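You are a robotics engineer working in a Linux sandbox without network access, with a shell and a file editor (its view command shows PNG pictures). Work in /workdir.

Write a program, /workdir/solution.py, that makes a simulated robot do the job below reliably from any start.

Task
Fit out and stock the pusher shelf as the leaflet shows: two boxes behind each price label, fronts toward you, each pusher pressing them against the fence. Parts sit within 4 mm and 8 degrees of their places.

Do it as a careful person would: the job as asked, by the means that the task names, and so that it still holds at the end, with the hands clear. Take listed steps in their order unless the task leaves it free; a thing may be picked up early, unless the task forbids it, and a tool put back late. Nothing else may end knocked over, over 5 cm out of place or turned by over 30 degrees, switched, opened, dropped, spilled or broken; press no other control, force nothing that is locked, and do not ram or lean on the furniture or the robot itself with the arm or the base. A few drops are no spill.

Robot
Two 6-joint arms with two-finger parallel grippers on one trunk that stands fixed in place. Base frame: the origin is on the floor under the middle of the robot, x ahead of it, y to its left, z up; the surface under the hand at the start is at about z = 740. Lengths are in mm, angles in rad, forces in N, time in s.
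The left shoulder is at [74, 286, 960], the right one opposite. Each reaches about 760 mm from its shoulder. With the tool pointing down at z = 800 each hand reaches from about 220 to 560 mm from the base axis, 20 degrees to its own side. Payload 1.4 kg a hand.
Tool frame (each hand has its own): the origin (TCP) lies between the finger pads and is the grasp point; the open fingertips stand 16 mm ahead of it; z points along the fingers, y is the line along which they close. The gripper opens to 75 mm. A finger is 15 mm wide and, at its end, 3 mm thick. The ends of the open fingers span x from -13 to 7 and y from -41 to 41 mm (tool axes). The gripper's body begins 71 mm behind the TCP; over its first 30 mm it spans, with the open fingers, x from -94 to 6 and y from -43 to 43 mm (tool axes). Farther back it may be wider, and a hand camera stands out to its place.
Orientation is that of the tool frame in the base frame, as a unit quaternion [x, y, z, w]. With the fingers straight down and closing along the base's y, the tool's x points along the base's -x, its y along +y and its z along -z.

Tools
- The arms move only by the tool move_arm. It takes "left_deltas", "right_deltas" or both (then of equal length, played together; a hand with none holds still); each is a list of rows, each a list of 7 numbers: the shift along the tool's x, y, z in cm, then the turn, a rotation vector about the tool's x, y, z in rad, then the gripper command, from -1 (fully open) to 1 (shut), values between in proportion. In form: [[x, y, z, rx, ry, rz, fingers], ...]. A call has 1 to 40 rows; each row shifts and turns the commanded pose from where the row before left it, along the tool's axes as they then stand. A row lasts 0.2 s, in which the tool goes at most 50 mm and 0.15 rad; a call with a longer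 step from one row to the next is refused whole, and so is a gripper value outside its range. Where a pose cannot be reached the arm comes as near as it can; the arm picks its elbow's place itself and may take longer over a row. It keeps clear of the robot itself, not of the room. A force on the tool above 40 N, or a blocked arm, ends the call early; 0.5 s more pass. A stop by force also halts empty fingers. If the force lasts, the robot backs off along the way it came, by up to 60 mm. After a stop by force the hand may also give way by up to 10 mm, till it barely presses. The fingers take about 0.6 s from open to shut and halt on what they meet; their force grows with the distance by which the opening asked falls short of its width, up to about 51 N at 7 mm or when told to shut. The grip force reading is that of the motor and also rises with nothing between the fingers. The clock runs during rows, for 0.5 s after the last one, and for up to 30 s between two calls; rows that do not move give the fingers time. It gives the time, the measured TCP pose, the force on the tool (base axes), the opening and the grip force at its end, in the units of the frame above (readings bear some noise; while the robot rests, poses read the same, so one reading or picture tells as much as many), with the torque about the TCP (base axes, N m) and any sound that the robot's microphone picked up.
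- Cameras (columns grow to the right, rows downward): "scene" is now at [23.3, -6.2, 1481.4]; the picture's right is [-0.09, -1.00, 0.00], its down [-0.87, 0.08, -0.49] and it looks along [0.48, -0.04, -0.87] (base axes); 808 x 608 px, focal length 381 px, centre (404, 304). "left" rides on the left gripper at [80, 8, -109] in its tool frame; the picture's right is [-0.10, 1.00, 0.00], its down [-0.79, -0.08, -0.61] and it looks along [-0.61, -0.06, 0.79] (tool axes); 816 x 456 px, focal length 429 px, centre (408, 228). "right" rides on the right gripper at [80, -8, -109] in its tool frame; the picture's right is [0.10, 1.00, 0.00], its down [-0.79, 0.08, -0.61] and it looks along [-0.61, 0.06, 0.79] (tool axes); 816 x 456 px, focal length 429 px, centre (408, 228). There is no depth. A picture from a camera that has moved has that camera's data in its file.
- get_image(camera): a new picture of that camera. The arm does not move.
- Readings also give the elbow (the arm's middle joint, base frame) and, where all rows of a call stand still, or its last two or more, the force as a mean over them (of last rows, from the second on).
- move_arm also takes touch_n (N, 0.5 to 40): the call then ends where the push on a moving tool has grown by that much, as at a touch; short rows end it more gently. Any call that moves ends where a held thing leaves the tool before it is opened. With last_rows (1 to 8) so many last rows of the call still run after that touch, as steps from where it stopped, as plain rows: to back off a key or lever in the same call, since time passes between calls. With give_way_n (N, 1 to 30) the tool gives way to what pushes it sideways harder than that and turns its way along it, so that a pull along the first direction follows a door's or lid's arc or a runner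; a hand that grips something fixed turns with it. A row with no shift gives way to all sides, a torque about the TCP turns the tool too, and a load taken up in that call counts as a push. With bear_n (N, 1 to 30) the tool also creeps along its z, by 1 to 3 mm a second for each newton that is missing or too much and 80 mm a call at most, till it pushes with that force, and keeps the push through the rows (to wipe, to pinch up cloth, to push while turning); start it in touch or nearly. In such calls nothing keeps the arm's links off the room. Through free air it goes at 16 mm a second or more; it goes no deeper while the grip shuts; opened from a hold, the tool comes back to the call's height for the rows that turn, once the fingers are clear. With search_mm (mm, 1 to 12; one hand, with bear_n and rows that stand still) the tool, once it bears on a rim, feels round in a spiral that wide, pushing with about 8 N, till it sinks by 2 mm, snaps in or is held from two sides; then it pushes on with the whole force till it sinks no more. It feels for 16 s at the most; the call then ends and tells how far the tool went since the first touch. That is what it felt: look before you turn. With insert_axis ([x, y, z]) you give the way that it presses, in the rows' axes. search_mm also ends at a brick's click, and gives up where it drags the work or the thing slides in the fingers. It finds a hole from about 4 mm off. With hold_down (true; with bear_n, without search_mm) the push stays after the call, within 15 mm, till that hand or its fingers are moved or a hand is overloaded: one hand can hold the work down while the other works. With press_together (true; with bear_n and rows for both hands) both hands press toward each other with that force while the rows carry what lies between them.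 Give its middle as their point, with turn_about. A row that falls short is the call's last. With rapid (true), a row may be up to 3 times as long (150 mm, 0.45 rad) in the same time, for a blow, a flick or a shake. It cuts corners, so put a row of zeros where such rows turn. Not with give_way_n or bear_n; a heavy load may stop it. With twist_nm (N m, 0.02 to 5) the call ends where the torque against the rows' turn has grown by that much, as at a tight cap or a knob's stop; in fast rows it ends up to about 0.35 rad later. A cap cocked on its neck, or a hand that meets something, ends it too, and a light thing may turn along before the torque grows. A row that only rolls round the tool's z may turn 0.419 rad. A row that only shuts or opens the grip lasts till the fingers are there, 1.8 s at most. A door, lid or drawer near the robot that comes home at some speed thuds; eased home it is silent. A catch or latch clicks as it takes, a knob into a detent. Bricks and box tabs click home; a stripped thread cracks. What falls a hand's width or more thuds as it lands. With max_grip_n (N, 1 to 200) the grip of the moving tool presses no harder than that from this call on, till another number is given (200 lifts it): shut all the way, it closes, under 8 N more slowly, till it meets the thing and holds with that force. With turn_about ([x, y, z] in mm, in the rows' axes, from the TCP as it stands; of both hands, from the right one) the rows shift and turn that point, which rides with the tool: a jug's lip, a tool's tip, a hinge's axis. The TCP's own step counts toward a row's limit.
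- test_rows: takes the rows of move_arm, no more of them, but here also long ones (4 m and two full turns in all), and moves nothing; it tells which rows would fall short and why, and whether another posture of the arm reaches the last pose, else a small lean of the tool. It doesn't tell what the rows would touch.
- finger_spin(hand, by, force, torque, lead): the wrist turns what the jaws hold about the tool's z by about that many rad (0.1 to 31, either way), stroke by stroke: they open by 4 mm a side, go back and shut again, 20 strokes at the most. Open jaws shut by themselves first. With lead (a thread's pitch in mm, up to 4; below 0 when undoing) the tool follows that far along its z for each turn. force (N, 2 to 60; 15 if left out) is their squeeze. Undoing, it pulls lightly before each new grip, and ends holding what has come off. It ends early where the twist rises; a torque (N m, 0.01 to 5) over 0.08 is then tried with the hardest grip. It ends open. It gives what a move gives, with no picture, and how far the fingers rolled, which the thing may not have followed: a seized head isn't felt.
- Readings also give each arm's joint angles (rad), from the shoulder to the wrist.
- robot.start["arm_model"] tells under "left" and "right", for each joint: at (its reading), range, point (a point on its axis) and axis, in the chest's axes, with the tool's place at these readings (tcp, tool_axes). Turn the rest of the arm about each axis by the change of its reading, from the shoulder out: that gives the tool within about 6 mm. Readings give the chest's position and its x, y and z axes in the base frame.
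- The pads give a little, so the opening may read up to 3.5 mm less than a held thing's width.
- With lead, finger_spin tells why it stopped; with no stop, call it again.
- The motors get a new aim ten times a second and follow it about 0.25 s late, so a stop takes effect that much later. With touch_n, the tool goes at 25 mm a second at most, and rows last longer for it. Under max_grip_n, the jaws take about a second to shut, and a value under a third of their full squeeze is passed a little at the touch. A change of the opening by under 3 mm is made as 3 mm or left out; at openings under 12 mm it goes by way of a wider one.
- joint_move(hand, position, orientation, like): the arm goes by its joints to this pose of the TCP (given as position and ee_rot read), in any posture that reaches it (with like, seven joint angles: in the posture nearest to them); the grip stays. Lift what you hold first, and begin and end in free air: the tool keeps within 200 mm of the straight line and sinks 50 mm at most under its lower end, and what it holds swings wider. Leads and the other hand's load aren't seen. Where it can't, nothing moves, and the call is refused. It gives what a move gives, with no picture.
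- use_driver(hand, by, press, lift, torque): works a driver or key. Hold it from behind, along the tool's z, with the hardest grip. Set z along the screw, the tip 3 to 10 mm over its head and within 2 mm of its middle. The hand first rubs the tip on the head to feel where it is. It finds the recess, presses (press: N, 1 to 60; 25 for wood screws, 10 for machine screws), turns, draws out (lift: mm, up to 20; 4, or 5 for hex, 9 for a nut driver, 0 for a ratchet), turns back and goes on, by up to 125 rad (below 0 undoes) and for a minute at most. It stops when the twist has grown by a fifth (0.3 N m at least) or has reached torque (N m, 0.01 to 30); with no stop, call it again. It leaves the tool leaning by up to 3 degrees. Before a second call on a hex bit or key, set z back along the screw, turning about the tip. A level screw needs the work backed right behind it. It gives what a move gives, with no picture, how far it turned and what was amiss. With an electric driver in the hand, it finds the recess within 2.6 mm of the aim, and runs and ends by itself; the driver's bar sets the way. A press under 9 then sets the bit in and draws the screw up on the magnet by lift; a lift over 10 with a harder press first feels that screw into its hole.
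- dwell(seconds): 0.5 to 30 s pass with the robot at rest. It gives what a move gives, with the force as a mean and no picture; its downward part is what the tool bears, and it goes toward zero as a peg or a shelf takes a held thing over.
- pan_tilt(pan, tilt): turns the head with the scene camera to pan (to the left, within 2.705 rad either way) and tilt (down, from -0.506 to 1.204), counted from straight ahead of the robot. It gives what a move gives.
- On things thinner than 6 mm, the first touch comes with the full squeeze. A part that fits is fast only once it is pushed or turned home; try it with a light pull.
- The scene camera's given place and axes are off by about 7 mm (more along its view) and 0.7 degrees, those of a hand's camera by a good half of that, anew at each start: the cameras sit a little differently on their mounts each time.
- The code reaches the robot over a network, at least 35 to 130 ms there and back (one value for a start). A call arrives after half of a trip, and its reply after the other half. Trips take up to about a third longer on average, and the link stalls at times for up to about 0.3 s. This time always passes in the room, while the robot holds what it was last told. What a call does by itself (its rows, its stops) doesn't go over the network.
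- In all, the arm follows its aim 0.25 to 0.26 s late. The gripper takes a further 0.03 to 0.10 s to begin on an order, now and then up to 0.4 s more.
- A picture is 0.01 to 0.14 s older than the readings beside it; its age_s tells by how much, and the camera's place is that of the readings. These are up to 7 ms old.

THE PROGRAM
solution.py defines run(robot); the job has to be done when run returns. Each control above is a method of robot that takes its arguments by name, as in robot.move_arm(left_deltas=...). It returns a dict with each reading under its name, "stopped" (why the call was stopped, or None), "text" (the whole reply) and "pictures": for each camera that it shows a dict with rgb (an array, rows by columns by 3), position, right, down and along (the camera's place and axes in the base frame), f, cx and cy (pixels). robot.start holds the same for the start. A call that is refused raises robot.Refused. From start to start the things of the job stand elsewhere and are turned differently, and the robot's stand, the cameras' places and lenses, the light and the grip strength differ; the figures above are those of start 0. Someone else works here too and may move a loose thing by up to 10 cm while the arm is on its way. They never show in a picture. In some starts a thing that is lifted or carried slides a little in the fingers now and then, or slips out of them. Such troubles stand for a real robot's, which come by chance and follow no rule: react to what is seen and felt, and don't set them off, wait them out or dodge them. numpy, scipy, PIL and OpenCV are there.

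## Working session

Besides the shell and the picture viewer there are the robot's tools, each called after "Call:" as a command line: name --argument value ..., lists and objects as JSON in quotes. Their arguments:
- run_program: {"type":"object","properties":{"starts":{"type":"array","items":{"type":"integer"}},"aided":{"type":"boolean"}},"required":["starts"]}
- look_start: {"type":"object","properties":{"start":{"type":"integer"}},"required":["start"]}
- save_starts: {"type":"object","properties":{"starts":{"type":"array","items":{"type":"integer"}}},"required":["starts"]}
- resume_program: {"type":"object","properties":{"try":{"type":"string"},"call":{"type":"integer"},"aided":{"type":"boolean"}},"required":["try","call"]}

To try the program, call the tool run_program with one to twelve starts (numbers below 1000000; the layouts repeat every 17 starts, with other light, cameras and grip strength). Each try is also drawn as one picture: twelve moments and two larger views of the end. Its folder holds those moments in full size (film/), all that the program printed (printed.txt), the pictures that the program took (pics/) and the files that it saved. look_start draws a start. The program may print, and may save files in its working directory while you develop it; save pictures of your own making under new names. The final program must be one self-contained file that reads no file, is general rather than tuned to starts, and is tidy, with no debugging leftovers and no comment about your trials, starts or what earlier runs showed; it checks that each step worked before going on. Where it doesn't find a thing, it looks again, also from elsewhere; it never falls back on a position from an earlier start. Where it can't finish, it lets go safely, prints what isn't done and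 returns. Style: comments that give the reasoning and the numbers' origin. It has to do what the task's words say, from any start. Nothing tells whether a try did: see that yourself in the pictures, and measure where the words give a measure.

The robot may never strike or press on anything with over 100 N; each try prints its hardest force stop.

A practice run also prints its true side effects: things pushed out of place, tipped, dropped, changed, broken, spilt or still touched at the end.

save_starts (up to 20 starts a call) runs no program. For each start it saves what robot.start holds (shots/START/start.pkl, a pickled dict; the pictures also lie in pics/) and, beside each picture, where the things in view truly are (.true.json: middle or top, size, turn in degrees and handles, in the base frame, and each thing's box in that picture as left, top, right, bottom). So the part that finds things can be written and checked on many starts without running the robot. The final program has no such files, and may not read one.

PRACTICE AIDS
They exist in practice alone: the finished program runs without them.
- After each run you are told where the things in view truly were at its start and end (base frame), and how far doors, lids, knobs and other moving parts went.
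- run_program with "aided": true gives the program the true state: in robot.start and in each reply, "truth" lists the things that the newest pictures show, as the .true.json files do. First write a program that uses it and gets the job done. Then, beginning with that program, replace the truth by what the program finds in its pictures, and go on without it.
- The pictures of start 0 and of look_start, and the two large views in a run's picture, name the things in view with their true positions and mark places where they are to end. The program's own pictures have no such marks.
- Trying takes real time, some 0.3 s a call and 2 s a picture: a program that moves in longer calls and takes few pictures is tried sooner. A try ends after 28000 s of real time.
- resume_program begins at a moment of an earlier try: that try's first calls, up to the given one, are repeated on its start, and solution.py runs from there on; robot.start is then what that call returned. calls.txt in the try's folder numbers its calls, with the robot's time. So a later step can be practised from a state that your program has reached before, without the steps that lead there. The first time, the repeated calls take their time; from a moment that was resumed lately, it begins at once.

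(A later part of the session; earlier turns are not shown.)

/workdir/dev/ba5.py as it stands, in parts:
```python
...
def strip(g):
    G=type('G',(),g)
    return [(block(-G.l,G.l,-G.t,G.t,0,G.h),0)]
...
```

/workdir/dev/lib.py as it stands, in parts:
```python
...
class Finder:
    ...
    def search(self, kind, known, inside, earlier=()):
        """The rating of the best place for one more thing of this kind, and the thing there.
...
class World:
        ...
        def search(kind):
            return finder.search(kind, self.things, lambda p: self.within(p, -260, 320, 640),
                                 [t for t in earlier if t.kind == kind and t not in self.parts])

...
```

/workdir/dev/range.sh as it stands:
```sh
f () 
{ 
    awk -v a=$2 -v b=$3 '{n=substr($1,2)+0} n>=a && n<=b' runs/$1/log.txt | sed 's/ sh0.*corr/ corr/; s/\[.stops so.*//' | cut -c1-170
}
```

```bash
cd /workdir && . dev/range.sh; f 042_start130 800 850 | grep -v -E "TILTED|OFF" | head -70; sed -n 150,349p src/f_finding.py
```

```text
[800 1204]    RESTING 3.3
[801 1206]    RESTING 0.8
[802 1206]    RESTING 0.6
[803 1207]    RESTING 1.1
[804 1208]    RESTING 1.3
[805 1209]    RESTING 1.3
[807 1211]    RESTING 1.9
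[808 1212]    RESTING 1.2
[809 1213]    RESTING 0.8
[810 1214]    RESTING 1.0
[811 1215]    RESTING 0.5
[813 1216]    slide [ 0.02 -0.02  0.12] 0.21 0.95
[813 1216]   look r corr [-0.57 -0.82  0.3   0.19 -0.12  0.15] true-est [ 2.  -0.5  0.6] dyaw 0.2 tilt 4 (est 4) w=38.9
[818 1222]    slide [-0.71 -1.17  8.48] 12.07 0.93
[818 1222]   look r corr [ 0.35  0.22 -0.78 -0.08  0.12 -0.14] true-est [2.1 0.4 1.9] dyaw 0.4 tilt 24 (est 24) w=39.0
[818 1222] peck -8 0 [-19.21   7.52  55.39 -13.8    7.64  81.49]
[825 1230]    slide [-0.85 -1.37  9.43] 1.34 0.91
[825 1230]   look r corr [-0.17 -0.12  0.31  0.02 -0.04 -0.03] true-est [ 1.1 -0.4  1.5] dyaw 0.1 tilt 14 (est 13) w=38.9
[825 1230] peck -13 0 [-13.04   2.47  42.38 -11.44   2.42  56.79]
[830 1235]    slide [-0.82 -1.37  9.47] 1.41 0.89
[830 1235]   look r corr [0. 0. 0. 0. 0. 0.] true-est [-2.1 11.6 15.8] dyaw -0.1 tilt 6 (est 3) w=38.9
[830 1235] levelled [-0.81 -1.2  37.34 -0.81 -1.35 37.26]
[836 1245]    slide [ 10.45 -10.36 -22.51] 42.76 0.3
[836 1245]   look r corr [-4.31  2.59 -1.86 -0.81 -0.14  0.3 ] true-est [-2.5  1.2 20.1] dyaw 6.8 tilt 53 (est 6) w=38.9
[836 1245] down [10.13  9.81  3.56 10.18 11.78  2.  ]
[840 1252]   look r corr [0. 0. 0. 0. 0. 0.] true-est [  1.4 -30.1  24. ] dyaw 0.0 tilt 42 (est 0) w=47.8
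[840 1252] placed [ 9.57 20.96 -0.   -0.   -0.   -0.  ]
[840 1252]    rss 420
[845 1261] survey: pushers [np.float64(134.5), np.float64(134.5), np.float64(134.5)] missing []
[845 1261] STEP back rose box
[845 1261] leg left rose [ 373.3  319.3  740.     0.     0.  -105.8] [  0.   0.  66. 180. -10.  -0.] 0 goal [582.7 156.9 762.    0.    0.  -90. ]
[849 1266]   look l corr [ 0.93  0.06 -0.45 -0.07  0.19 -0.02] true-est [-0.3  3.8 -0. ] dyaw 0.6 tilt 0 (est 0) w=67.9
    side = np.sign(eye[1])
    if thing.kind in ("divider", "fence"):                      # alike on both sides
        return 1
    if thing.kind == "plaster":
        # Both faces bear the same print, but the name on the lid stands 3.5 mm behind the middle.
        x = np.linspace(-0.65, 0.65, 40) * long
        (back, a), (front, b) = (shown(x, s * np.arange(2.5, 8), [top]) for s in (1, -1))
        if (a & b).sum() < 60:
            return 0
        darker = np.log(front[a & b].mean() / back[a & b].mean())
        return np.sign(darker) if abs(darker) > 0.06 else 0
    if abs(eye[1]) - half < 0.23 * np.linalg.norm(eye):         # print fades at a glancing angle
        return 0
    if thing.kind == "fallen strip":
        # The groove in its foot is a deeper green than its upper face, and its top edge a paler one.
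        x = np.linspace(-0.9, 0.9, 60) * long
        (edge, a), (face, b) = shown(x, [side * half], np.arange(3, 8)), shown(x, (-5, 0, 5), [top])
        if min(a.mean(), b.mean()) < 0.3:
            return 0
        edge, face = (np.percentile(tint(colours).mean(1), 25) for colours in (edge[a], face[b]))
        note("   groove", side, edge / face)
        return -side if edge / face > 1 else side
    if thing.kind != thing.item:
        # The bar code on a box's foot is 16 mm high, the name on its lid 10 mm at the most.
        z = np.arange(4, top - 3)
        colours, seen = shown(np.arange(-24, 25), [side * half], z)
        if seen.mean() < 0.9:
            return 0
        stripes = np.linalg.norm(np.diff(np.log(colours + 3).reshape(-1, len(z), 3), axis=0), axis=2).mean(0)
        note("   foot", thing.kind, side, (stripes > stripes.max() / 2).sum())
        return -side if (stripes > stripes.max() / 2).sum() > 13 else side
    if thing.kind == "strip":
        # Three white labels lie on its green front, one before each lane.
        x = side * (np.array(list(LANES.values()))[:, None] + np.linspace(-16, 16, 9)).ravel()
        (label, a), (green, b) = (shown(x + d, [side * half], (10, 14, 18)) for d in (0, side * 50))
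        if (a & b).sum() < 20:
            return 0
        whiter = (tint(label) - tint(green))[a & b, 1].mean()
        return -side if whiter > 0.3 else side if whiter < 0.1 else 0
    # A soap box has bold print in front and small print behind. In blots of 2.5 to 7 mm the
    # brightness varies by 7 to 18 % on the one and by up to 3 % on the other.
    x = np.arange(7 - long, long - 7)
    colours, seen = shown(x, [side * half], np.arange(7, top - 7))
    seen = binary_erosion(seen.reshape(len(x), -1), iterations=7, border_value=1)
    if seen.sum() < 1200:
        return 0
    light = np.log(colours.mean(1) + 3).reshape(seen.shape) * seen
    fine, coarse = (gaussian_filter(light, mm)[seen] / gaussian_filter(1.0 * seen, mm)[seen] for mm in (2.5, 7))
    bold = np.std(fine - coarse)
    return -side if bold > 0.055 else side if bold < 0.04 else 0


def perches(kind, seat):
    """The poses of a part in its seat, and with one end or both up on the rim."""
    return [seat @ shift(z=(a + b) / 2) @ turn(1, (a - b) / (2 * SHAPES[kind].high[0]))
            for a, b in itertools.product((0, SEATS[kind][0]), repeat=2)]


def seating(view, thing, things):
    """1 if a part sits in the seat that its pose gives, -1 if an end is still up on the rim (the
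    pose then follows it), 0 if this picture can't tell."""
    seat, camera, results = thing.T, (view.T, view.C), []
    for thing.T in perches(thing.kind, seat):
        view.T, view.C = camera
        thing.C = spread((2, 0.7, 0.7), (1, 0.2, 0.3))
        match, count = fit(view, [thing], things, (2, 1.2, 0.7))
        results.append((match[0] * (count[0] > 60), thing.T))
    view.T, view.C = camera
    seated, raised = results[0], max(results[1:], key=lambda r: r[0])
    note("   seating", np.array([r[0] for r in results]))
    sure = abs(seated[0] - raised[0]) > 0.08 and max(seated[0], raised[0]) > 0.45
    thing.T = raised[1] if sure and raised[0] > seated[0] else seat
    return np.sign(seated[0] - raised[0]) * sure


class World:
    """What is known of the things on the table."""

    def __init__(self, finder):
        self.shelf = finder.shelf()
        check(self.shelf, "the shelf is not in sight")
        self.pushers = {lane: Thing("pusher", self.pusher_at(lane, 0)) for lane in LANES}
        self.parts, self.unseen = [], []
        rating, self.leaflet = finder.search("leaflet", [self.shelf], lambda p: self.within(p, 250, 550, 300))
        check(rating > FOUND, "the leaflet is not in sight")
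        self.ground = put(self.shelf.T, self.shelf.shape.corners)[:, :2]    # points known to lie on the table

    @property
    def things(self):
        return [self.shelf, self.leaflet, *self.pushers.values(), *self.parts]

    def solids(self, without=None):
        return STAND + solids_of(t for t in self.things if t is not without)

    def within(self, points, near, far, aside):
        x, y, _ = put(inv(self.shelf.T), points).T
        return (near < x) & (x < far) & (np.abs(y) < aside)

    def travel(self, lane):
        """How far a lane's pusher stands back from its rest."""
        return (inv(self.shelf.T) @ self.pushers[lane].T)[0, 3] - PUSHER_X

    def pusher_at(self, lane, travel):
        return self.shelf.T @ shift(PUSHER_X + travel, LANES[lane])

    def boxes_in(self, lane):
        """The boxes that stand in a lane, from the back to the front."""
        return sorted((t for t in self.parts if t.home and t.kind == lane), key=lambda t: -t.T[0, 3])

    def close_up(self, lane):
        """Move a lane's boxes as far forward as its pusher must have pushed them."""
        limit = PUSHER_X + self.travel(lane) + SHAPES["pusher"].low[0]
        for box in self.boxes_in(lane):
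            x, y = (inv(self.shelf.T) @ box.T)[:2, 3]
            if x > limit - box.shape.high[1]:
                x = limit - box.shape.high[1]
                box.T = self.shelf.T @ standing(x, y, -np.pi / 2, DECK)
            limit = x - box.shape.high[1]

    def missing(self):
        return list((collections.Counter(KIT) - collections.Counter(t.item for t in self.parts)).elements())

    def refine(self, view, used, wanted=None, reach=9):
        """Fit the camera and these things together, the wanted one after a search within `reach`.
        Returns each thing's match and number of points."""
        before = {t: t.T for t in used}
        if wanted:
            locate(view, wanted, self.things, reach, reach / 2.5)
            before[wanted] = wanted.T if reach > 9 else before[wanted]
        for t in used:
            t.C = (None if t is self.shelf else spread((1.5, 0.3, 0), 0) if t.kind == "pusher" else
                   spread(1, (1.5, 0.3, 0.5)) if t.home else
                   spread((4, 4, 0), (0, 0, 2)) / (9 if t.inspected and t is not wanted else 1))
        found = dict(zip(used, zip(*fit(view, used, self.things, expected=before))))
        for t, (match, count) in found.items():
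            # What sits in a seat or on a track is better known from that than from a picture.
            if t.kind == "pusher" or (t.home and t.kind not in LANES) or match < 0.34 or count < 30:
                t.T = before[t]
        return found

    def find_missing(self, finder, earlier=()):
        """Search a picture for the parts that are not accounted for."""
        def search(kind):
            return finder.search(kind, self.things, lambda p: self.within(p, -260, 320, 640),
                                 [t for t in earlier if t.kind == kind and t not in self.parts])

        for item in self.missing():
            rating, thing = search(item)
            note("   found", item, rating, thing in earlier)
            if "fallen " + item in SHAPES and (rating < FOUND + UNMOVED or thing not in earlier):
                rating, thing = max((rating, thing), search("fallen " + item), key=lambda rated: rated[0])
                note("   or", thing and thing.kind, rating)
            if rating > FOUND:
                self.parts.append(thing)

    def check_stance(self, view, strip):
        """A dropped strip may lie flat, which looks much the same from above, or have caught on its rib.
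        Keep the stance that explains the most edge points in a hand's picture."""
        others, seat = [t for t in self.things if t is not strip], self.shelf.T @ standing(RIB_X, 0, -np.pi / 2, FLOOR)
        rivals = [Thing(kind, standing(*strip.T[:2, 3], yaw_of(strip.T))) for kind in ("strip", "fallen strip")]
        if np.linalg.norm((strip.T - seat)[:2, 3]) < 60:
            rivals += [Thing("strip", T) for T in perches("strip", seat)]
        for rival in rivals:
            match, count = locate(view, rival, others + [rival], *((12, 2.5) if rival.on_shelf else (25, 5)))
            if match > 0.48 and match * count > 1.1 * np.prod(view.found[strip]):
                note("   stance", strip.kind, *view.found[strip], rival.kind, show(rival.T), match, count)
                strip.become(rival.kind, rival.T)
                view.found[strip] = match, count

    def check_front(self, view, thing):
        """Turn a thing's pose round if its print shows it to be wrong. Returns what `facing` does."""
        sign = facing(view, thing, self.things)
        if sign < 0:
            thing.T = thing.T @ turn(2, np.pi)
        return sign

    def survey(self, finder):
        """Bring everything up to date from a picture of the head camera."""
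        earlier, self.parts = [t for t in self.parts if not t.on_shelf], [t for t in self.parts if t.on_shelf]
        for lane, pusher in self.pushers.items():
            travel = finder.pusher_travel(self.pusher_at(lane, 0))
            if travel is not None:
                pusher.T = self.pusher_at(lane, PUSHER_LOCK if travel > PUSHER_LOCK - 8 else travel * (travel > 8))
            self.close_up(lane)
        self.find_missing(finder, earlier)
        self.refine(finder.view, self.things)
        self.unseen = [t for t in earlier if t not in self.parts]
        self.recall()

    def recall(self):
        """What the head camera didn't show is still there until a closer look says otherwise."""
        for thing in self.unseen[:]:
            if thing.item in self.missing():
                thing.inspected = False
                self.parts.append(thing)
                self.unseen.remove(thing)

    def note_ground(self, thing):
        ground = np.vstack([self.ground, put(thing.T, thing.shape.corners)[:, :2]])
        self.ground = ground[ConvexHull(ground).vertices]
```

```bash
cd /workdir && cat > dev/pecks.py <<'EOF'
import re,glob,sys
import numpy as np
n=0
for f in sorted(glob.glob('/workdir/runs/0[2-9]*/log.txt')):
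    if int(f.split('/')[-2][:3])<int(sys.argv[1]): continue
    step=leg='';L=open(f).read().split('\n'); slide=look=''
    for l in L:
        if 'STEP' in l: step=l.split('STEP ')[1]
        if ' leg ' in l: leg=l.split(' leg ')[1].split()[0]+' '+re.findall(r'\[[^\]]*\]',l)[2]
        if ' slide ' in l: slide=l.split('slide')[1]
        if ' look ' in l: look=l
        m=re.search(r'(peck -?\d+ 0|levelled|down) \[(.*)\]',l)
        if m and 'box' in step:
            v=np.array(m.group(2).split(),float); n+=m.group(1)=='peck -8 0'
            sl=np.array(re.findall(r'\[([^\]]*)\]',slide)[0].split(),float)
            te=re.search(r'true-est \[([^\]]*)\]',look); te=np.array(te.group(1).split(),float) if te else np.zeros(3)
            nofit='corr [0. 0. 0. 0. 0. 0.]' in look
            bad=(v[2]>48.5 if 'peck' in m.group(1) else max(v[2],v[5])>(48.5 if 'lev' in m.group(1) else 8)) or abs(sl[2])>3 or nofit or np.abs(te).max()>5
            if bad: print(f.split('/')[-2],l.split()[0],step,re.sub(r'\s+',' ',leg),m.group(1),v.round(),'turn',sl[2],'te',te.round(),'NOFIT'*nofit)
print(n)
EOF
python3 dev/pecks.py 30 | cut -c1-190 | tail -90
```

```text
042_start129 [783 back rose box left [ 0. 0. 66. 180. 50. 180.] peck -8 0 [-9. 11. 48. -8. 11. 64.] turn -0.03 te [-6. -1.  0.] 
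042_start129 [788 back rose box left [ 0. 0. 66. 180. 50. 180.] levelled [ 2.  9. 41.  2.  9. 41.] turn 0.01 te [-5. -1.  1.] 
042_start129 [794 back rose box left [ 0. 0. 66. 180. 50. 180.] down [-3. -2. -3. -3. -2. -2.] turn 0.07 te [-6.  0.  3.] 
042_start130 [716 back tea box left [ 0. 0. 66. 180. 50. 180.] peck -8 0 [-7.  1. 50. -6.  0. 67.] turn 0.15 te [-2. -1.  2.] 
042_start130 [818 back plaster box right [ 12. 0. 74. 180. -30. 180.] peck -8 0 [-19.   8.  55. -14.   8.  81.] turn 8.48 te [2. 0. 2.] 
042_start130 [825 back plaster box right [ 12. 0. 74. 180. -30. 180.] peck -13 0 [-13.   2.  42. -11.   2.  57.] turn 9.43 te [ 1. -0.  2.] 
042_start130 [830 back plaster box right [ 12. 0. 74. 180. -30. 180.] levelled [-1. -1. 37. -1. -1. 37.] turn 9.47 te [-2. 12. 16.] NOFIT
042_start130 [836 back plaster box right [ 12. 0. 74. 180. -30. 180.] down [10. 10.  4. 10. 12.  2.] turn -22.51 te [-2.  1. 20.] 
042_start132 [633 back plaster box right [ 0. 0. 74. 180. 50. -0.] peck -8 0 [-8.  1. 42. -6.  1. 57.] turn -3.06 te [ 5. -0.  2.] 
042_start132 [638 back plaster box right [ 0. 0. 74. 180. 50. -0.] levelled [ 3. -1. 38.  3. -1. 38.] turn -3.05 te [ 5. -1.  2.] 
042_start135 [727 back tea box right [ 0. 0. 66. 180. 50. -0.] peck -8 0 [-7. -1. 40. -6. -1. 56.] turn 0.01 te [5. 0. 0.] 
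042_start135 [732 back tea box right [ 0. 0. 66. 180. 50. -0.] levelled [ 1.  0. 38.  1. -0. 39.] turn 0.01 te [ 5. -0.  2.] 
71
```

```bash
cd /workdir && ls runs | cut -c1-3 | uniq -c | tr '\n' ' '; ls runs/*/log.txt | cut -c6-8 | uniq -c | tr '\n' ' '; python3 dev/pecks.py 20 | grep -v '^042' | cut -c1-190 | tail -60; df -h /workdir | tail -1
```

```text
      1 002       1 003       1 004       1 005       1 006       1 007       1 008       1 009       1 010       1 011       1 012       1 013      12 014       1 015       1 016       6 017       2 018       6 019       8 020      10 021       8 022      10 023      12 024      12 025       4 026      12 027       1 028       1 029       1 030       1 031       2 032       1 033       6 034       2 035       8 036      12 037       4 038       6 039       6 040       5 041      12 042       1 013       1 015       1 016       6 017       2 018       6 019       8 020      10 021       8 022      10 023      12 024       4 026      12 027       1 028       1 029       1 030       1 031       2 032       1 033       6 034       2 035       8 036       4 038       6 039       6 040       5 041      12 042 /dev/vda        252G   14G   68G  18% /Traceback (most recent call last):
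  File "/workdir/dev/pecks.py", line 18, in <module>
    bad=(v[2]>48.5 if 'peck' in m.group(1) else max(v[2],v[5])>(48.5 if 'lev' in m.group(1) else 8)) or abs(sl[2])>3 or nofit or np.abs(te).max()>5
                                                                                                            ~~^^^
IndexError: index 2 is out of bounds for axis 0 with size 2
```

```bash
cd /workdir && sed -i 's/            te=re.search/            sl=sl if len(sl)>2 else np.zeros(3)\n            te=re.search/' dev/pecks.py; python3 dev/pecks.py 21 | grep -v '^042' | cut -c1-190 | tail -70
```

```text
022_start45 [884 back tea box left [-42. 0. 66. 180. 30. 180.] levelled [-4.  4. 59. -3.  3. 41.] turn 31.61 te [-4.  2.  5.] 
022_start45 [952 back tea box left [-15. 0. 66. 180. 30. 180.] peck -8 0 [-18.  16.  57. -16.  13.  76.] turn -36.78 te [-15.   0.   8.] NOFIT
022_start45 [959 back tea box left [-15. 0. 66. 180. 30. 180.] peck -13 0 [-14.  15.  55. -13.  14.  73.] turn 38.24 te [-19.   1.   8.] NOFIT
022_start45 [966 back tea box left [-15. 0. 66. 180. 30. 180.] peck -18 0 [-19.  14.  54. -17.  14.  71.] turn 38.94 te [-22.   3.   7.] NOFIT
022_start45 [973 back tea box left [-15. 0. 66. 180. 30. 180.] peck -23 0 [-24.  13.  53. -23.  13.  70.] turn 37.83 te [-24.   2.   6.] NOFIT
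022_start45 [1041 back tea box left [-30. 0. 66. 180. 30. 180.] peck -8 0 [-9. 11. 46. -8. 11. 63.] turn 0.04 te [-8.  1.  1.] 
022_start45 [1046 back tea box left [-30. 0. 66. 180. 30. 180.] levelled [ 0.  9. 41.  0.  9. 43.] turn 0.01 te [-5. -0. -0.] 
022_start45 [1053 back tea box left [-30. 0. 66. 180. 30. 180.] down [-2. -6. -1. -2. -6. -0.] turn 0.06 te [-6. -5.  2.] 
022_start50 [583 front tea box left [-15. 0. 66. 180. 30. 180.] peck -8 0 [-10.   3.  42.  -9.   3.  59.] turn 0.11 te [-9.  3.  1.] 
022_start50 [588 front tea box left [-15. 0. 66. 180. 30. 180.] levelled [ 0.  5. 39.  0.  5. 41.] turn 0.16 te [-6.  2.  1.] 
022_start50 [595 front tea box left [-15. 0. 66. 180. 30. 180.] down [-3. -0.  0. -3. -0.  1.] turn 9.93 te [-7.  1.  1.] 
022_start54 [659 front tea box left [-15. 0. 66. 180. 20. 180.] peck -8 0 [-8.  4. 44. -7.  4. 60.] turn 30.98 te [-4. -2.  9.] 
022_start54 [664 front tea box left [-15. 0. 66. 180. 20. 180.] levelled [11.  3. 47. 12.  3. 37.] turn 42.55 te [ 0. -1.  5.] 
022_start54 [670 front tea box left [-15. 0. 66. 180. 20. 180.] down [-14.  31.  35. -14.  31.  43.] turn 43.2 te [-2.  3.  7.] 
022_start54 [985 back rose box left [-15. 0. 66. 180. -30. -0.] down [ 3. 16. 23.  3. 13. 26.] turn -6.19 te [ 0.  5. 18.] NOFIT
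022_start56 [643 front tea box left [-15. 0. 66. 180. 20. 180.] peck -8 0 [-8.  1. 43. -7.  1. 59.] turn 6.67 te [-7. -2.  2.] 
022_start56 [648 front tea box left [-15. 0. 66. 180. 20. 180.] levelled [ 1.  2. 40.  1.  2. 40.] turn 6.79 te [-6. -1.  2.] 
022_start56 [655 front tea box left [-15. 0. 66. 180. 20. 180.] down [-2. -1.  2. -2. -1.  2.] turn 6.42 te [-6. -2.  1.] 
022_start58 [822 back tea box right [ 15. -0. 66. 180. 40. -0.] peck -8 0 [-10.  20.  71.  -8.  18.  89.] turn 39.71 te [16.  2.  2.] NOFIT
022_start58 [829 back tea box right [ 15. -0. 66. 180. 40. -0.] peck -13 0 [-12.  22.  70. -11.  21.  88.] turn -34.34 te [17.  5.  2.] NOFIT
022_start58 [836 back tea box right [ 15. -0. 66. 180. 40. -0.] peck -18 0 [-16.  19.  67. -15.  19.  85.] turn 7.09 te [19.  6.  3.] NOFIT
022_start58 [843 back tea box right [ 15. -0. 66. 180. 40. -0.] peck -23 0 [-20.  18.  66. -18.  20.  84.] turn -26.02 te [21.  6.  2.] NOFIT
023_start61 [796 back rose box left [ 0. 0. 66. 180. 50. 180.] peck -8 0 [-9. 11. 46. -8. 11. 62.] turn 0.0 te [-6.  0.  1.] 
023_start61 [801 back rose box left [ 0. 0. 66. 180. 50. 180.] levelled [ 1.  9. 42.  1.  9. 42.] turn 0.05 te [-6. -0.  2.] 
023_start61 [807 back rose box left [ 0. 0. 66. 180. 50. 180.] down [-4. -1. -0. -4. -1.  4.] turn -1.69 te [-6. -0. -0.] 
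023_start67 [682 back tea box right [ 0. 0. 66. 180. 50. -0.] levelled [ 1.  1. 41.  1.  1. 42.] turn 0.04 te [ 5. -2.  2.] 
023_start69 [596 front plaster box right [ 0. 0. 74. 180. 30. -0.] peck -8 0 [-9. -0. 43. -8. -0. 58.] turn -3.17 te [-0. -1. -1.] 
023_start69 [601 front plaster box right [ 0. 0. 74. 180. 30. -0.] levelled [ 3.  1. 38.  3.  1. 38.] turn -3.21 te [-0. -2. -0.] 
023_start73 [656 back tea box left [ 0. 0. 66. 180. 40. 180.] peck -8 0 [-12.   8.  47. -10.   7.  64.] turn 0.23 te [-6.  1.  2.] 
023_start75 [638 front rose box left [ 0. 0. 66. 180. 10. 180.] down [ 2.  1. 10.  2.  1.  5.] turn 2.06 te [ 2. -1.  2.] 
023_start75 [1116 back rose box left [ 0. 0. 66. 180. -25. -0.] down [-2. 13. 25. -2. 15. 23.] turn -5.9 te [ 1.  6. 18.] NOFIT
023_start75 [1166 back rose box left [ 0. 0. 66. 180. 40. 180.] peck -8 0 [-8.  4. 44. -7.  5. 61.] turn 0.09 te [-7. -0.  2.] 
023_start75 [1171 back rose box left [ 0. 0. 66. 180. 40. 180.] levelled [ 1.  4. 41.  1.  4. 41.] turn -0.24 te [-6.  0.  2.] 
023_start75 [1361 back rose box left [ 0. 0. 66. 180. -25. -0.] down [-1. 14. 26. -1. 17. 23.] turn -5.86 te [-0.  6. 17.] NOFIT
023_start75 [1602 back rose box left [ 0. 0. 66. 180. 50. 180.] peck -8 0 [-8.  4. 42. -6.  4. 58.] turn 0.1 te [-7.  1.  1.] NOFIT
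023_start75 [1607 back rose box left [ 0. 0. 66. 180. 50. 180.] levelled [-0.  4. 41. -0.  3. 42.] turn 0.06 te [-7.  0.  2.] NOFIT
024_start78 [992 back plaster box right [ 0. 0. 74. 180. -10. 180.] peck -8 0 [-9.  5. 47. -8.  5. 62.] turn 0.01 te [-1. -2.  7.] 
024_start78 [997 back plaster box right [ 0. 0. 74. 180. -10. 180.] levelled [ 3.  2. 40.  3.  2. 40.] turn 0.06 te [ 1. -2.  7.] 
024_start78 [1003 back plaster box right [ 0. 0. 74. 180. -10. 180.] down [-0.  0. -5. -0.  0. -5.] turn 0.02 te [-2. -1.  7.] 
024_start79 [901 back tea box left [ 0. 0. 66. 180. 40. 180.] peck -8 0 [-6.  1. 40. -5.  2. 56.] turn -0.01 te [-7.  1.  1.] 
024_start79 [906 back tea box left [ 0. 0. 66. 180. 40. 180.] levelled [-0.  1. 37. -0.  0. 37.] turn -0.0 te [-6.  2.  2.] 
024_start79 [913 back tea box left [ 0. 0. 66. 180. 40. 180.] down [-2. -1. -1. -2. -1.  0.] turn -0.13 te [-6.  1.  2.] 
024_start84 [676 back tea box right [ 0. 0. 66. 180. 50. -0.] peck -8 0 [-14.   4.  49. -13.   4.  67.] turn 0.4 te [8. 2. 2.] 
024_start84 [683 back tea box right [ 0. 0. 66. 180. 50. -0.] peck -13 0 [-10.   2.  40.  -9.   3.  55.] turn 0.35 te [ 6. -1.  2.] 
024_start84 [688 back tea box right [ 0. 0. 66. 180. 50. -0.] levelled [-2.  0. 38. -2. -0. 38.] turn 0.43 te [ 6. -2.  2.] 
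024_start84 [694 back tea box right [ 0. 0. 66. 180. 50. -0.] down [-9.  6.  1. -9.  4.  2.] turn -0.46 te [ 7. -2.  3.] 
026_start90 [749 back tea box right [ 0. 0. 66. 180. 50. -0.] levelled [ 1.  6. 42.  1.  6. 43.] turn 0.18 te [ 5. -2.  1.] 
026_start91 [382 front tea box left [ 0. 0. 66. 180. 30. 180.] peck -8 0 [-9.  7. 44. -7.  7. 61.] turn 0.01 te [-6. -1.  1.] 
026_start91 [387 front tea box left [ 0. 0. 66. 180. 30. 180.] levelled [-0.  7. 40. -0.  6. 41.] turn 0.01 te [-8.  1.  1.] 
026_start91 [393 front tea box left [ 0. 0. 66. 180. 30. 180.] down [-2.  0.  0. -2. -0.  1.] turn 0.02 te [-5. -1.  1.] 
026_start91 [746 back rose box left [ 0. 0. 66. 180. 30. 180.] levelled [ 1.  5. 39.  1.  4. 40.] turn 0.01 te [-6.  1.  1.] 
026_start91 [753 back rose box left [ 0. 0. 66. 180. 30. 180.] down [-3.  1. -3. -3. -1. -2.] turn 0.04 te [-6. -1.  2.] 
026_start96 [874 front plaster box left [ 0. 0. 74. 180. 30. 180.] peck -8 0 [-8.  9. 45. -7.  9. 60.] turn 4.08 te [-6.  1.  3.] 
026_start96 [879 front plaster box left [ 0. 0. 74. 180. 30. 180.] levelled [ 2.  7. 39.  2.  7. 39.] turn 4.13 te [-5.  0.  3.] 
026_start96 [886 front plaster box left [ 0. 0. 74. 180. 30. 180.] down [-1. -2. -1. -1. -2. -1.] turn 21.84 te [-5. -2.  2.] 
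026_start96 [986 back tea box left [ 0. 0. 66. 180. 50. 180.] down [-1.  3. -1. -1.  3.  1.] turn 0.22 te [-3.  0.  3.] NOFIT
026_start96 [1112 back rose box left [ 0. 0. 66. 180. -10. -0.] peck -8 0 [ -7. -15.  39.  -6. -14.  55.] turn -9.11 te [-4.  0.  3.] 
026_start96 [1117 back rose box left [ 0. 0. 66. 180. -10. -0.] levelled [ 1.  0. 41.  1.  0. 42.] turn -9.19 te [-3.  1.  3.] 
026_start96 [1123 back rose box left [ 0. 0. 66. 180. -10. -0.] down [ 0.  3. -1.  0.  3. -1.] turn -9.19 te [-2.  3.  4.] 
026_start98 [476 front plaster box right [ 0. 0. 74. 180. 0. -0.] peck -8 0 [-7. -1. 41. -5. -1. 56.] turn -1.92 te [ 5. -1.  4.] 
026_start98 [481 front plaster box right [ 0. 0. 74. 180. 0. -0.] levelled [ 0.  0. 38.  0.  0. 38.] turn -2.56 te [6. 0. 4.] 
027_start101 [454 front tea box left [ 0. 0. 66. 180. 40. 180.] levelled [ 1. -0. 38.  2. -1. 39.] turn 0.39 te [-6.  2.  2.] 
027_start101 [699 back tea box right [ 0. 0. 66. 180. 40. -0.] levelled [ 1.  7. 38.  1.  7. 39.] turn -0.04 te [ 5. -0.  1.] 
027_start101 [780 back plaster box right [ 0. 0. 74. 180. -20. 180.] peck -8 0 [-4.  1. 40. -3.  1. 52.] turn -3.2 te [-1. -0.  2.] 
027_start105 [643 back tea box right [ 0. 0. 66. 180. -20. 180.] levelled [ 3.  7. 51.  3.  7. 52.] turn 0.07 te [-3.  3.  2.] 
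027_start109 [669 back tea box right [ 0. 0. 66. 180. 50. -0.] peck -8 0 [-7. -1. 41. -6. -1. 57.] turn 0.06 te [ 7. -1.  2.] 
027_start109 [674 back tea box right [ 0. 0. 66. 180. 50. -0.] levelled [ 1.  2. 40.  1.  2. 41.] turn 0.07 te [ 5. -1.  3.] 
027_start112 [567 front rose box left [ 0. 0. 66. 180. 30. 180.] levelled [ 2.  3. 40.  2.  2. 40.] turn -0.03 te [-6.  2.  0.] 
027_start113 [679 back tea box left [ 0. 0. 66. 180. 30. 180.] peck -8 0 [-8.  6. 43. -7.  6. 60.] turn -0.01 te [-6.  2.  1.] 
354
```

```bash
cd /workdir && grep -B1 " placed " runs/042_start130/log.txt | cut -c1-260 | head -20; cat dev/log.py | head -80
```

```text
[519 812]   look l sh0.70/42 pu0.65/62 pu0.56/69 di0.65/160 di0.52/81 st0.61/125 te0.67/111 corr [ 0.    0.16  0.01 -0.02  0.01 -0.02] true-est [ 0.1  0.3 -0.2] dyaw 0.8 tilt 0 (est 1) w=49.8
[519 812] placed [ 0.88  1.74  0.23 -0.56  0.08  0.24]
--
[606 944]   look r sh0.76/288 pu0.56/132 di0.65/247 di0.65/107 fe0.65/95 st0.83/70 te0.66/43 pl0.76/135 corr [-0.09  0.07 -0.01  0.03  0.02 -0.01] true-est [-0.1 -0.5  1.1] dyaw 0.3 tilt 0 (est 0) w=47.8
[606 944] placed [ 1.07  0.65 -1.07 -0.33  0.01 -0.32]
--
[652 1007]   look l sh0.58/150 pu0.42/163 pu0.35/90 di0.62/136 st0.63/102 te0.69/49 ro0.78/120 corr [ 0.05  0.11  0.16 -0.    0.04 -0.05] true-est [-0.3 -0.2 -0.5] dyaw -0.3 tilt 0 (est 0) w=49.8
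[652 1007] placed [-1.67  0.68  0.49  0.15 -0.08  0.35]
--
[738 1116]   look l pu0.48/38 pu0.46/60 di0.50/37 di0.56/26 te0.75/135 pl0.68/84 te0.63/114 corr [-0.18  0.15  0.27 -0.06 -0.03  0.  ] true-est [-3.1 -0.4  1.2] dyaw 0.1 tilt 0 (est 0) w=49.8
[738 1116] placed [ 4.95  1.29 -1.19 -0.25  0.17 -0.11]
--
[840 1252]   look r sh0.40/163 pu0.45/94 pu0.57/84 di0.33/137 di0.32/24 st0.16/94 te0.31/71 pl0.43/86 te0.48/80 pl0.19/122 corr [0. 0. 0. 0. 0. 0.] true-est [  1.4 -30.1  24. ] dyaw 0.0 tilt 42 (est 0) w=47.8
[840 1252] placed [ 9.57 20.96 -0.   -0.   -0.   -0.  ]
--
[890 1317]   look l sh0.49/103 pu0.52/151 di0.56/30 di0.38/94 st0.82/51 ro0.54/79 ro0.63/137 corr [0.05 0.02 0.11 0.08 0.01 0.01] true-est [-0.1 -0.2 -0.3] dyaw 0.1 tilt 0 (est 0) w=49.8
[890 1317] placed [-0.75  1.4   0.32 -0.06 -0.18 -0.06]

# ---- logging for practice runs
LOG = open("log.txt", "w", buffering=1)
LOOKS = open("looks.pkl", "wb")
def note(*a):
    if a[0] == "   bias": SPY.bias_pic = SPY.pics
    if a[0] == "   found" and a[2] > 0.5: return
    print(f"[{SPY.calls} {SPY.clock:.0f}]", *[np.round(x, 2) if isinstance(x, (float, np.ndarray)) else x for x in a], file=LOG)

class Spy:
    """Counts calls and keeps the last truth."""
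    def __init__(s, robot):
        s.robot, s.start, s.Refused = robot, robot.start, robot.Refused
        s.pics = s.bias_pic = 0
        s.calls, s.clock, s.truth, s.frame = 0, 0, robot.start.get("truth"), None
    def __getattr__(s, name):
        def call(**k):
            r = getattr(s.robot, name)(**k)
            s.calls += 1; s.clock = r.get("clock", s.clock)
            if name == "get_image": s.truth = r.get("truth"); s.pics += 1
            said = [l for l in r["text"].split("\n") if l and not l.startswith(("left_", "right_", "chest", "head", "clock", "left joints", "right joints", "stops so far"))]
            if name != "get_image" and (said or r["stopped"]): note("   SAID", r["stopped"], said)
            return r
        return call

def true_of(thing, beyond=0):
    c = [t for t in SPY.truth or [] if KINDS.get(t["name"]) == thing.item]
    if not c: return None
    T = SPY.frame @ thing.T
    mid = put(T, (thing.shape.low + thing.shape.high) / 2)
    t = min(c, key=lambda t: np.linalg.norm(np.array(t["centre"]) - mid))
    yaw = t["yaw"] + (90 if thing.kind == "divider" else 0) - yaw_of(T) / DEG
    yaw = (yaw + 180) % 360 - 180 if thing.kind not in ("divider", "fence") and thing.inspected else (yaw + 90) % 180 - 90
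    tilt = np.degrees(np.arccos(min(1, T[2, 2]))); d = (np.array(t['centre']) - mid) @ T[:3, :3]
    if max(np.abs(d).max(), abs(yaw)) < beyond: return None
    return f"true-est {d.round(1)} dyaw {yaw:.1f} tilt {t['tilt']} (est {tilt:.0f})"

def keep(view, world, flip):
    Image.fromarray(overlay(view, world.things, k=1, flip=flip)).save(f"o{SPY.calls:04d}.jpg", quality=88)

_sight = Worker.sight
def sight(self, arm, wanted=None, reach=9):
    x0 = arm.T
    w = self.world; before = [(t.kind, t.T, t.home, t.inspected) for t in w.things]; state = {k: v for k, v in arm.__dict__.items() if k not in ("robot", "held", "mishaps", "likeness")}
    view = _sight(self, arm, wanted, reach)
    pickle.dump(dict(call=SPY.calls, pic=SPY.pics, before=before, after=[t.T for t in w.things], arm=state, T=view.T, C=view.C, truth=SPY.truth, frame=SPY.frame, reach=reach, bias_pic=SPY.bias_pic,
                     wanted=w.things.index(wanted) if wanted else None, held=w.things.index(arm.held) if arm.held else None), LOOKS); LOOKS.flush()
    t = wanted or arm.held
    note("  look", arm.name[0], " ".join(f"{k.kind[:2]}{m:.2f}/{c}" for k, (m, c) in view.found.items() if c > 15), "corr", tw(inv(x0) @ arm.T), true_of(t) if t else "", f"w={arm.opening}")
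    keep(view, self.world, True)
    return view
Worker.sight = sight

_survey = Job.survey
def survey(self):
    view = _survey(self)
    w = self.world
    if SPY.truth:
        if SPY.frame is None:
            # rigid map from my world frame to the true one, from the parts
            A = np.array([t.T[:2, 3] for t in w.parts]); tr = true_things(SPY.truth)
            B = np.array([min((u for u in tr if u.kind == t.kind), key=lambda u: np.linalg.norm(u.T[:2, 3] - t.T[:2, 3])).T[:2, 3] for t in w.parts])
            a, b = A - A.mean(0), B - B.mean(0); yaw = np.arctan2((a[:, 0] * b[:, 1] - a[:, 1] * b[:, 0]).sum(), (a * b).sum())
            S = shift(*B.mean(0)) @ turn(2, yaw) @ shift(*-A.mean(0)) @ w.shelf.T
            S = standing(round((S[0, 3] - 6) / 50) * 50 + 6, round(S[1, 3] / 50) * 50, 0)
            SPY.frame = S @ inv(w.shelf.T); note("shelf", show(w.shelf.T), show(S))
        for t in SPY.truth:
            if t.get("tilt", 0) > 3 and t["name"] != "leaflet": note("TILTED", t)
        for t in w.parts:
            s = true_of(t, 4)
            if s: note("  OFF", t.kind, t.home, s)
    note("survey: pushers", [round(w.travel(k), 1) for k in LANES], "missing", w.missing())
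    keep(view, w, False)
    return view
Job.survey = survey

_run = run
def run(robot):
    global SPY
    SPY = Spy(robot); t0 = time.time()
```

```bash
cd /workdir && cat > /tmp/pl.py <<'EOF'
import re,glob
import numpy as np
out=[]
for f in sorted(glob.glob('/workdir/runs/0[2-9]*/log.txt')):
    if int(f.split('/')[-2][:3])<23: continue
    step='';prev=''
    for l in open(f):
        if 'STEP' in l: step=l.split('STEP ')[1].strip()
        if ' placed ' in l:
            k=step.split()[1][:2]; ms=re.findall(k+r'(-?\d\.\d\d)/(\d+)',prev)
            te=re.search(r'tilt (\d+)',prev)
            out.append((min([float(m) for m,c in ms],default=-1),f.split('/')[-2],l.split()[0],step,ms,te and te.group(1)))
        prev=l
out.sort()
print(len(out))
for o in out[:22]: print(*o)
EOF
python3 /tmp/pl.py
```

```text
294
0.19 024_start79 [917 back tea box [('0.19', '149'), ('0.68', '169')] 0
0.19 042_start130 [840 back plaster box [('0.43', '86'), ('0.19', '122')] 42
0.22 026_start96 [1074 back plaster box [('0.22', '178'), ('0.61', '130')] 0
0.35 023_start75 [705 front rose box [('0.35', '96'), ('0.61', '65')] 90
0.37 042_start131 [760 back rose box [('0.37', '117'), ('0.83', '118')] 0
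0.38 024_start84 [607 front rose box [('0.38', '25'), ('0.72', '139')] 0
0.38 024_start86 [472 front tea box [('0.38', '109')] 0
0.39 023_start62 [915 back rose box [('0.39', '74'), ('0.72', '118')] 0
0.42 023_start67 [612 front rose box [('0.73', '135'), ('0.42', '17')] 0
0.44 023_start61 [763 back plaster box [('0.44', '127'), ('0.74', '128')] 0
0.44 027_start103 [684 back tea box [('0.44', '151'), ('0.76', '126')] 0
0.45 023_start61 [601 front rose box [('0.45', '81'), ('0.59', '114')] 0
0.45 026_start90 [883 back rose box [('0.45', '142'), ('0.76', '155')] 0
0.45 027_start101 [602 front rose box [('0.45', '16'), ('0.71', '134')] 0
0.45 042_start135 [633 front rose box [('0.74', '171'), ('0.45', '19')] 0
0.46 023_start62 [790 back tea box [('0.46', '155'), ('0.65', '120')] 0
0.47 026_start91 [757 back rose box [('0.47', '155'), ('0.58', '132')] 0
0.47 027_start100 [693 back tea box [('0.67', '99'), ('0.47', '109')] 0
0.47 027_start102 [741 back rose box [('0.47', '77'), ('0.75', '169')] 0
0.48 027_start102 [617 back tea box [('0.48', '131'), ('0.69', '112')] 0
0.48 042_start134 [649 front rose box [('0.73', '125'), ('0.48', '58')] 0
0.49 023_start67 [776 back plaster box [('0.49', '116'), ('0.73', '95')] 0
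```

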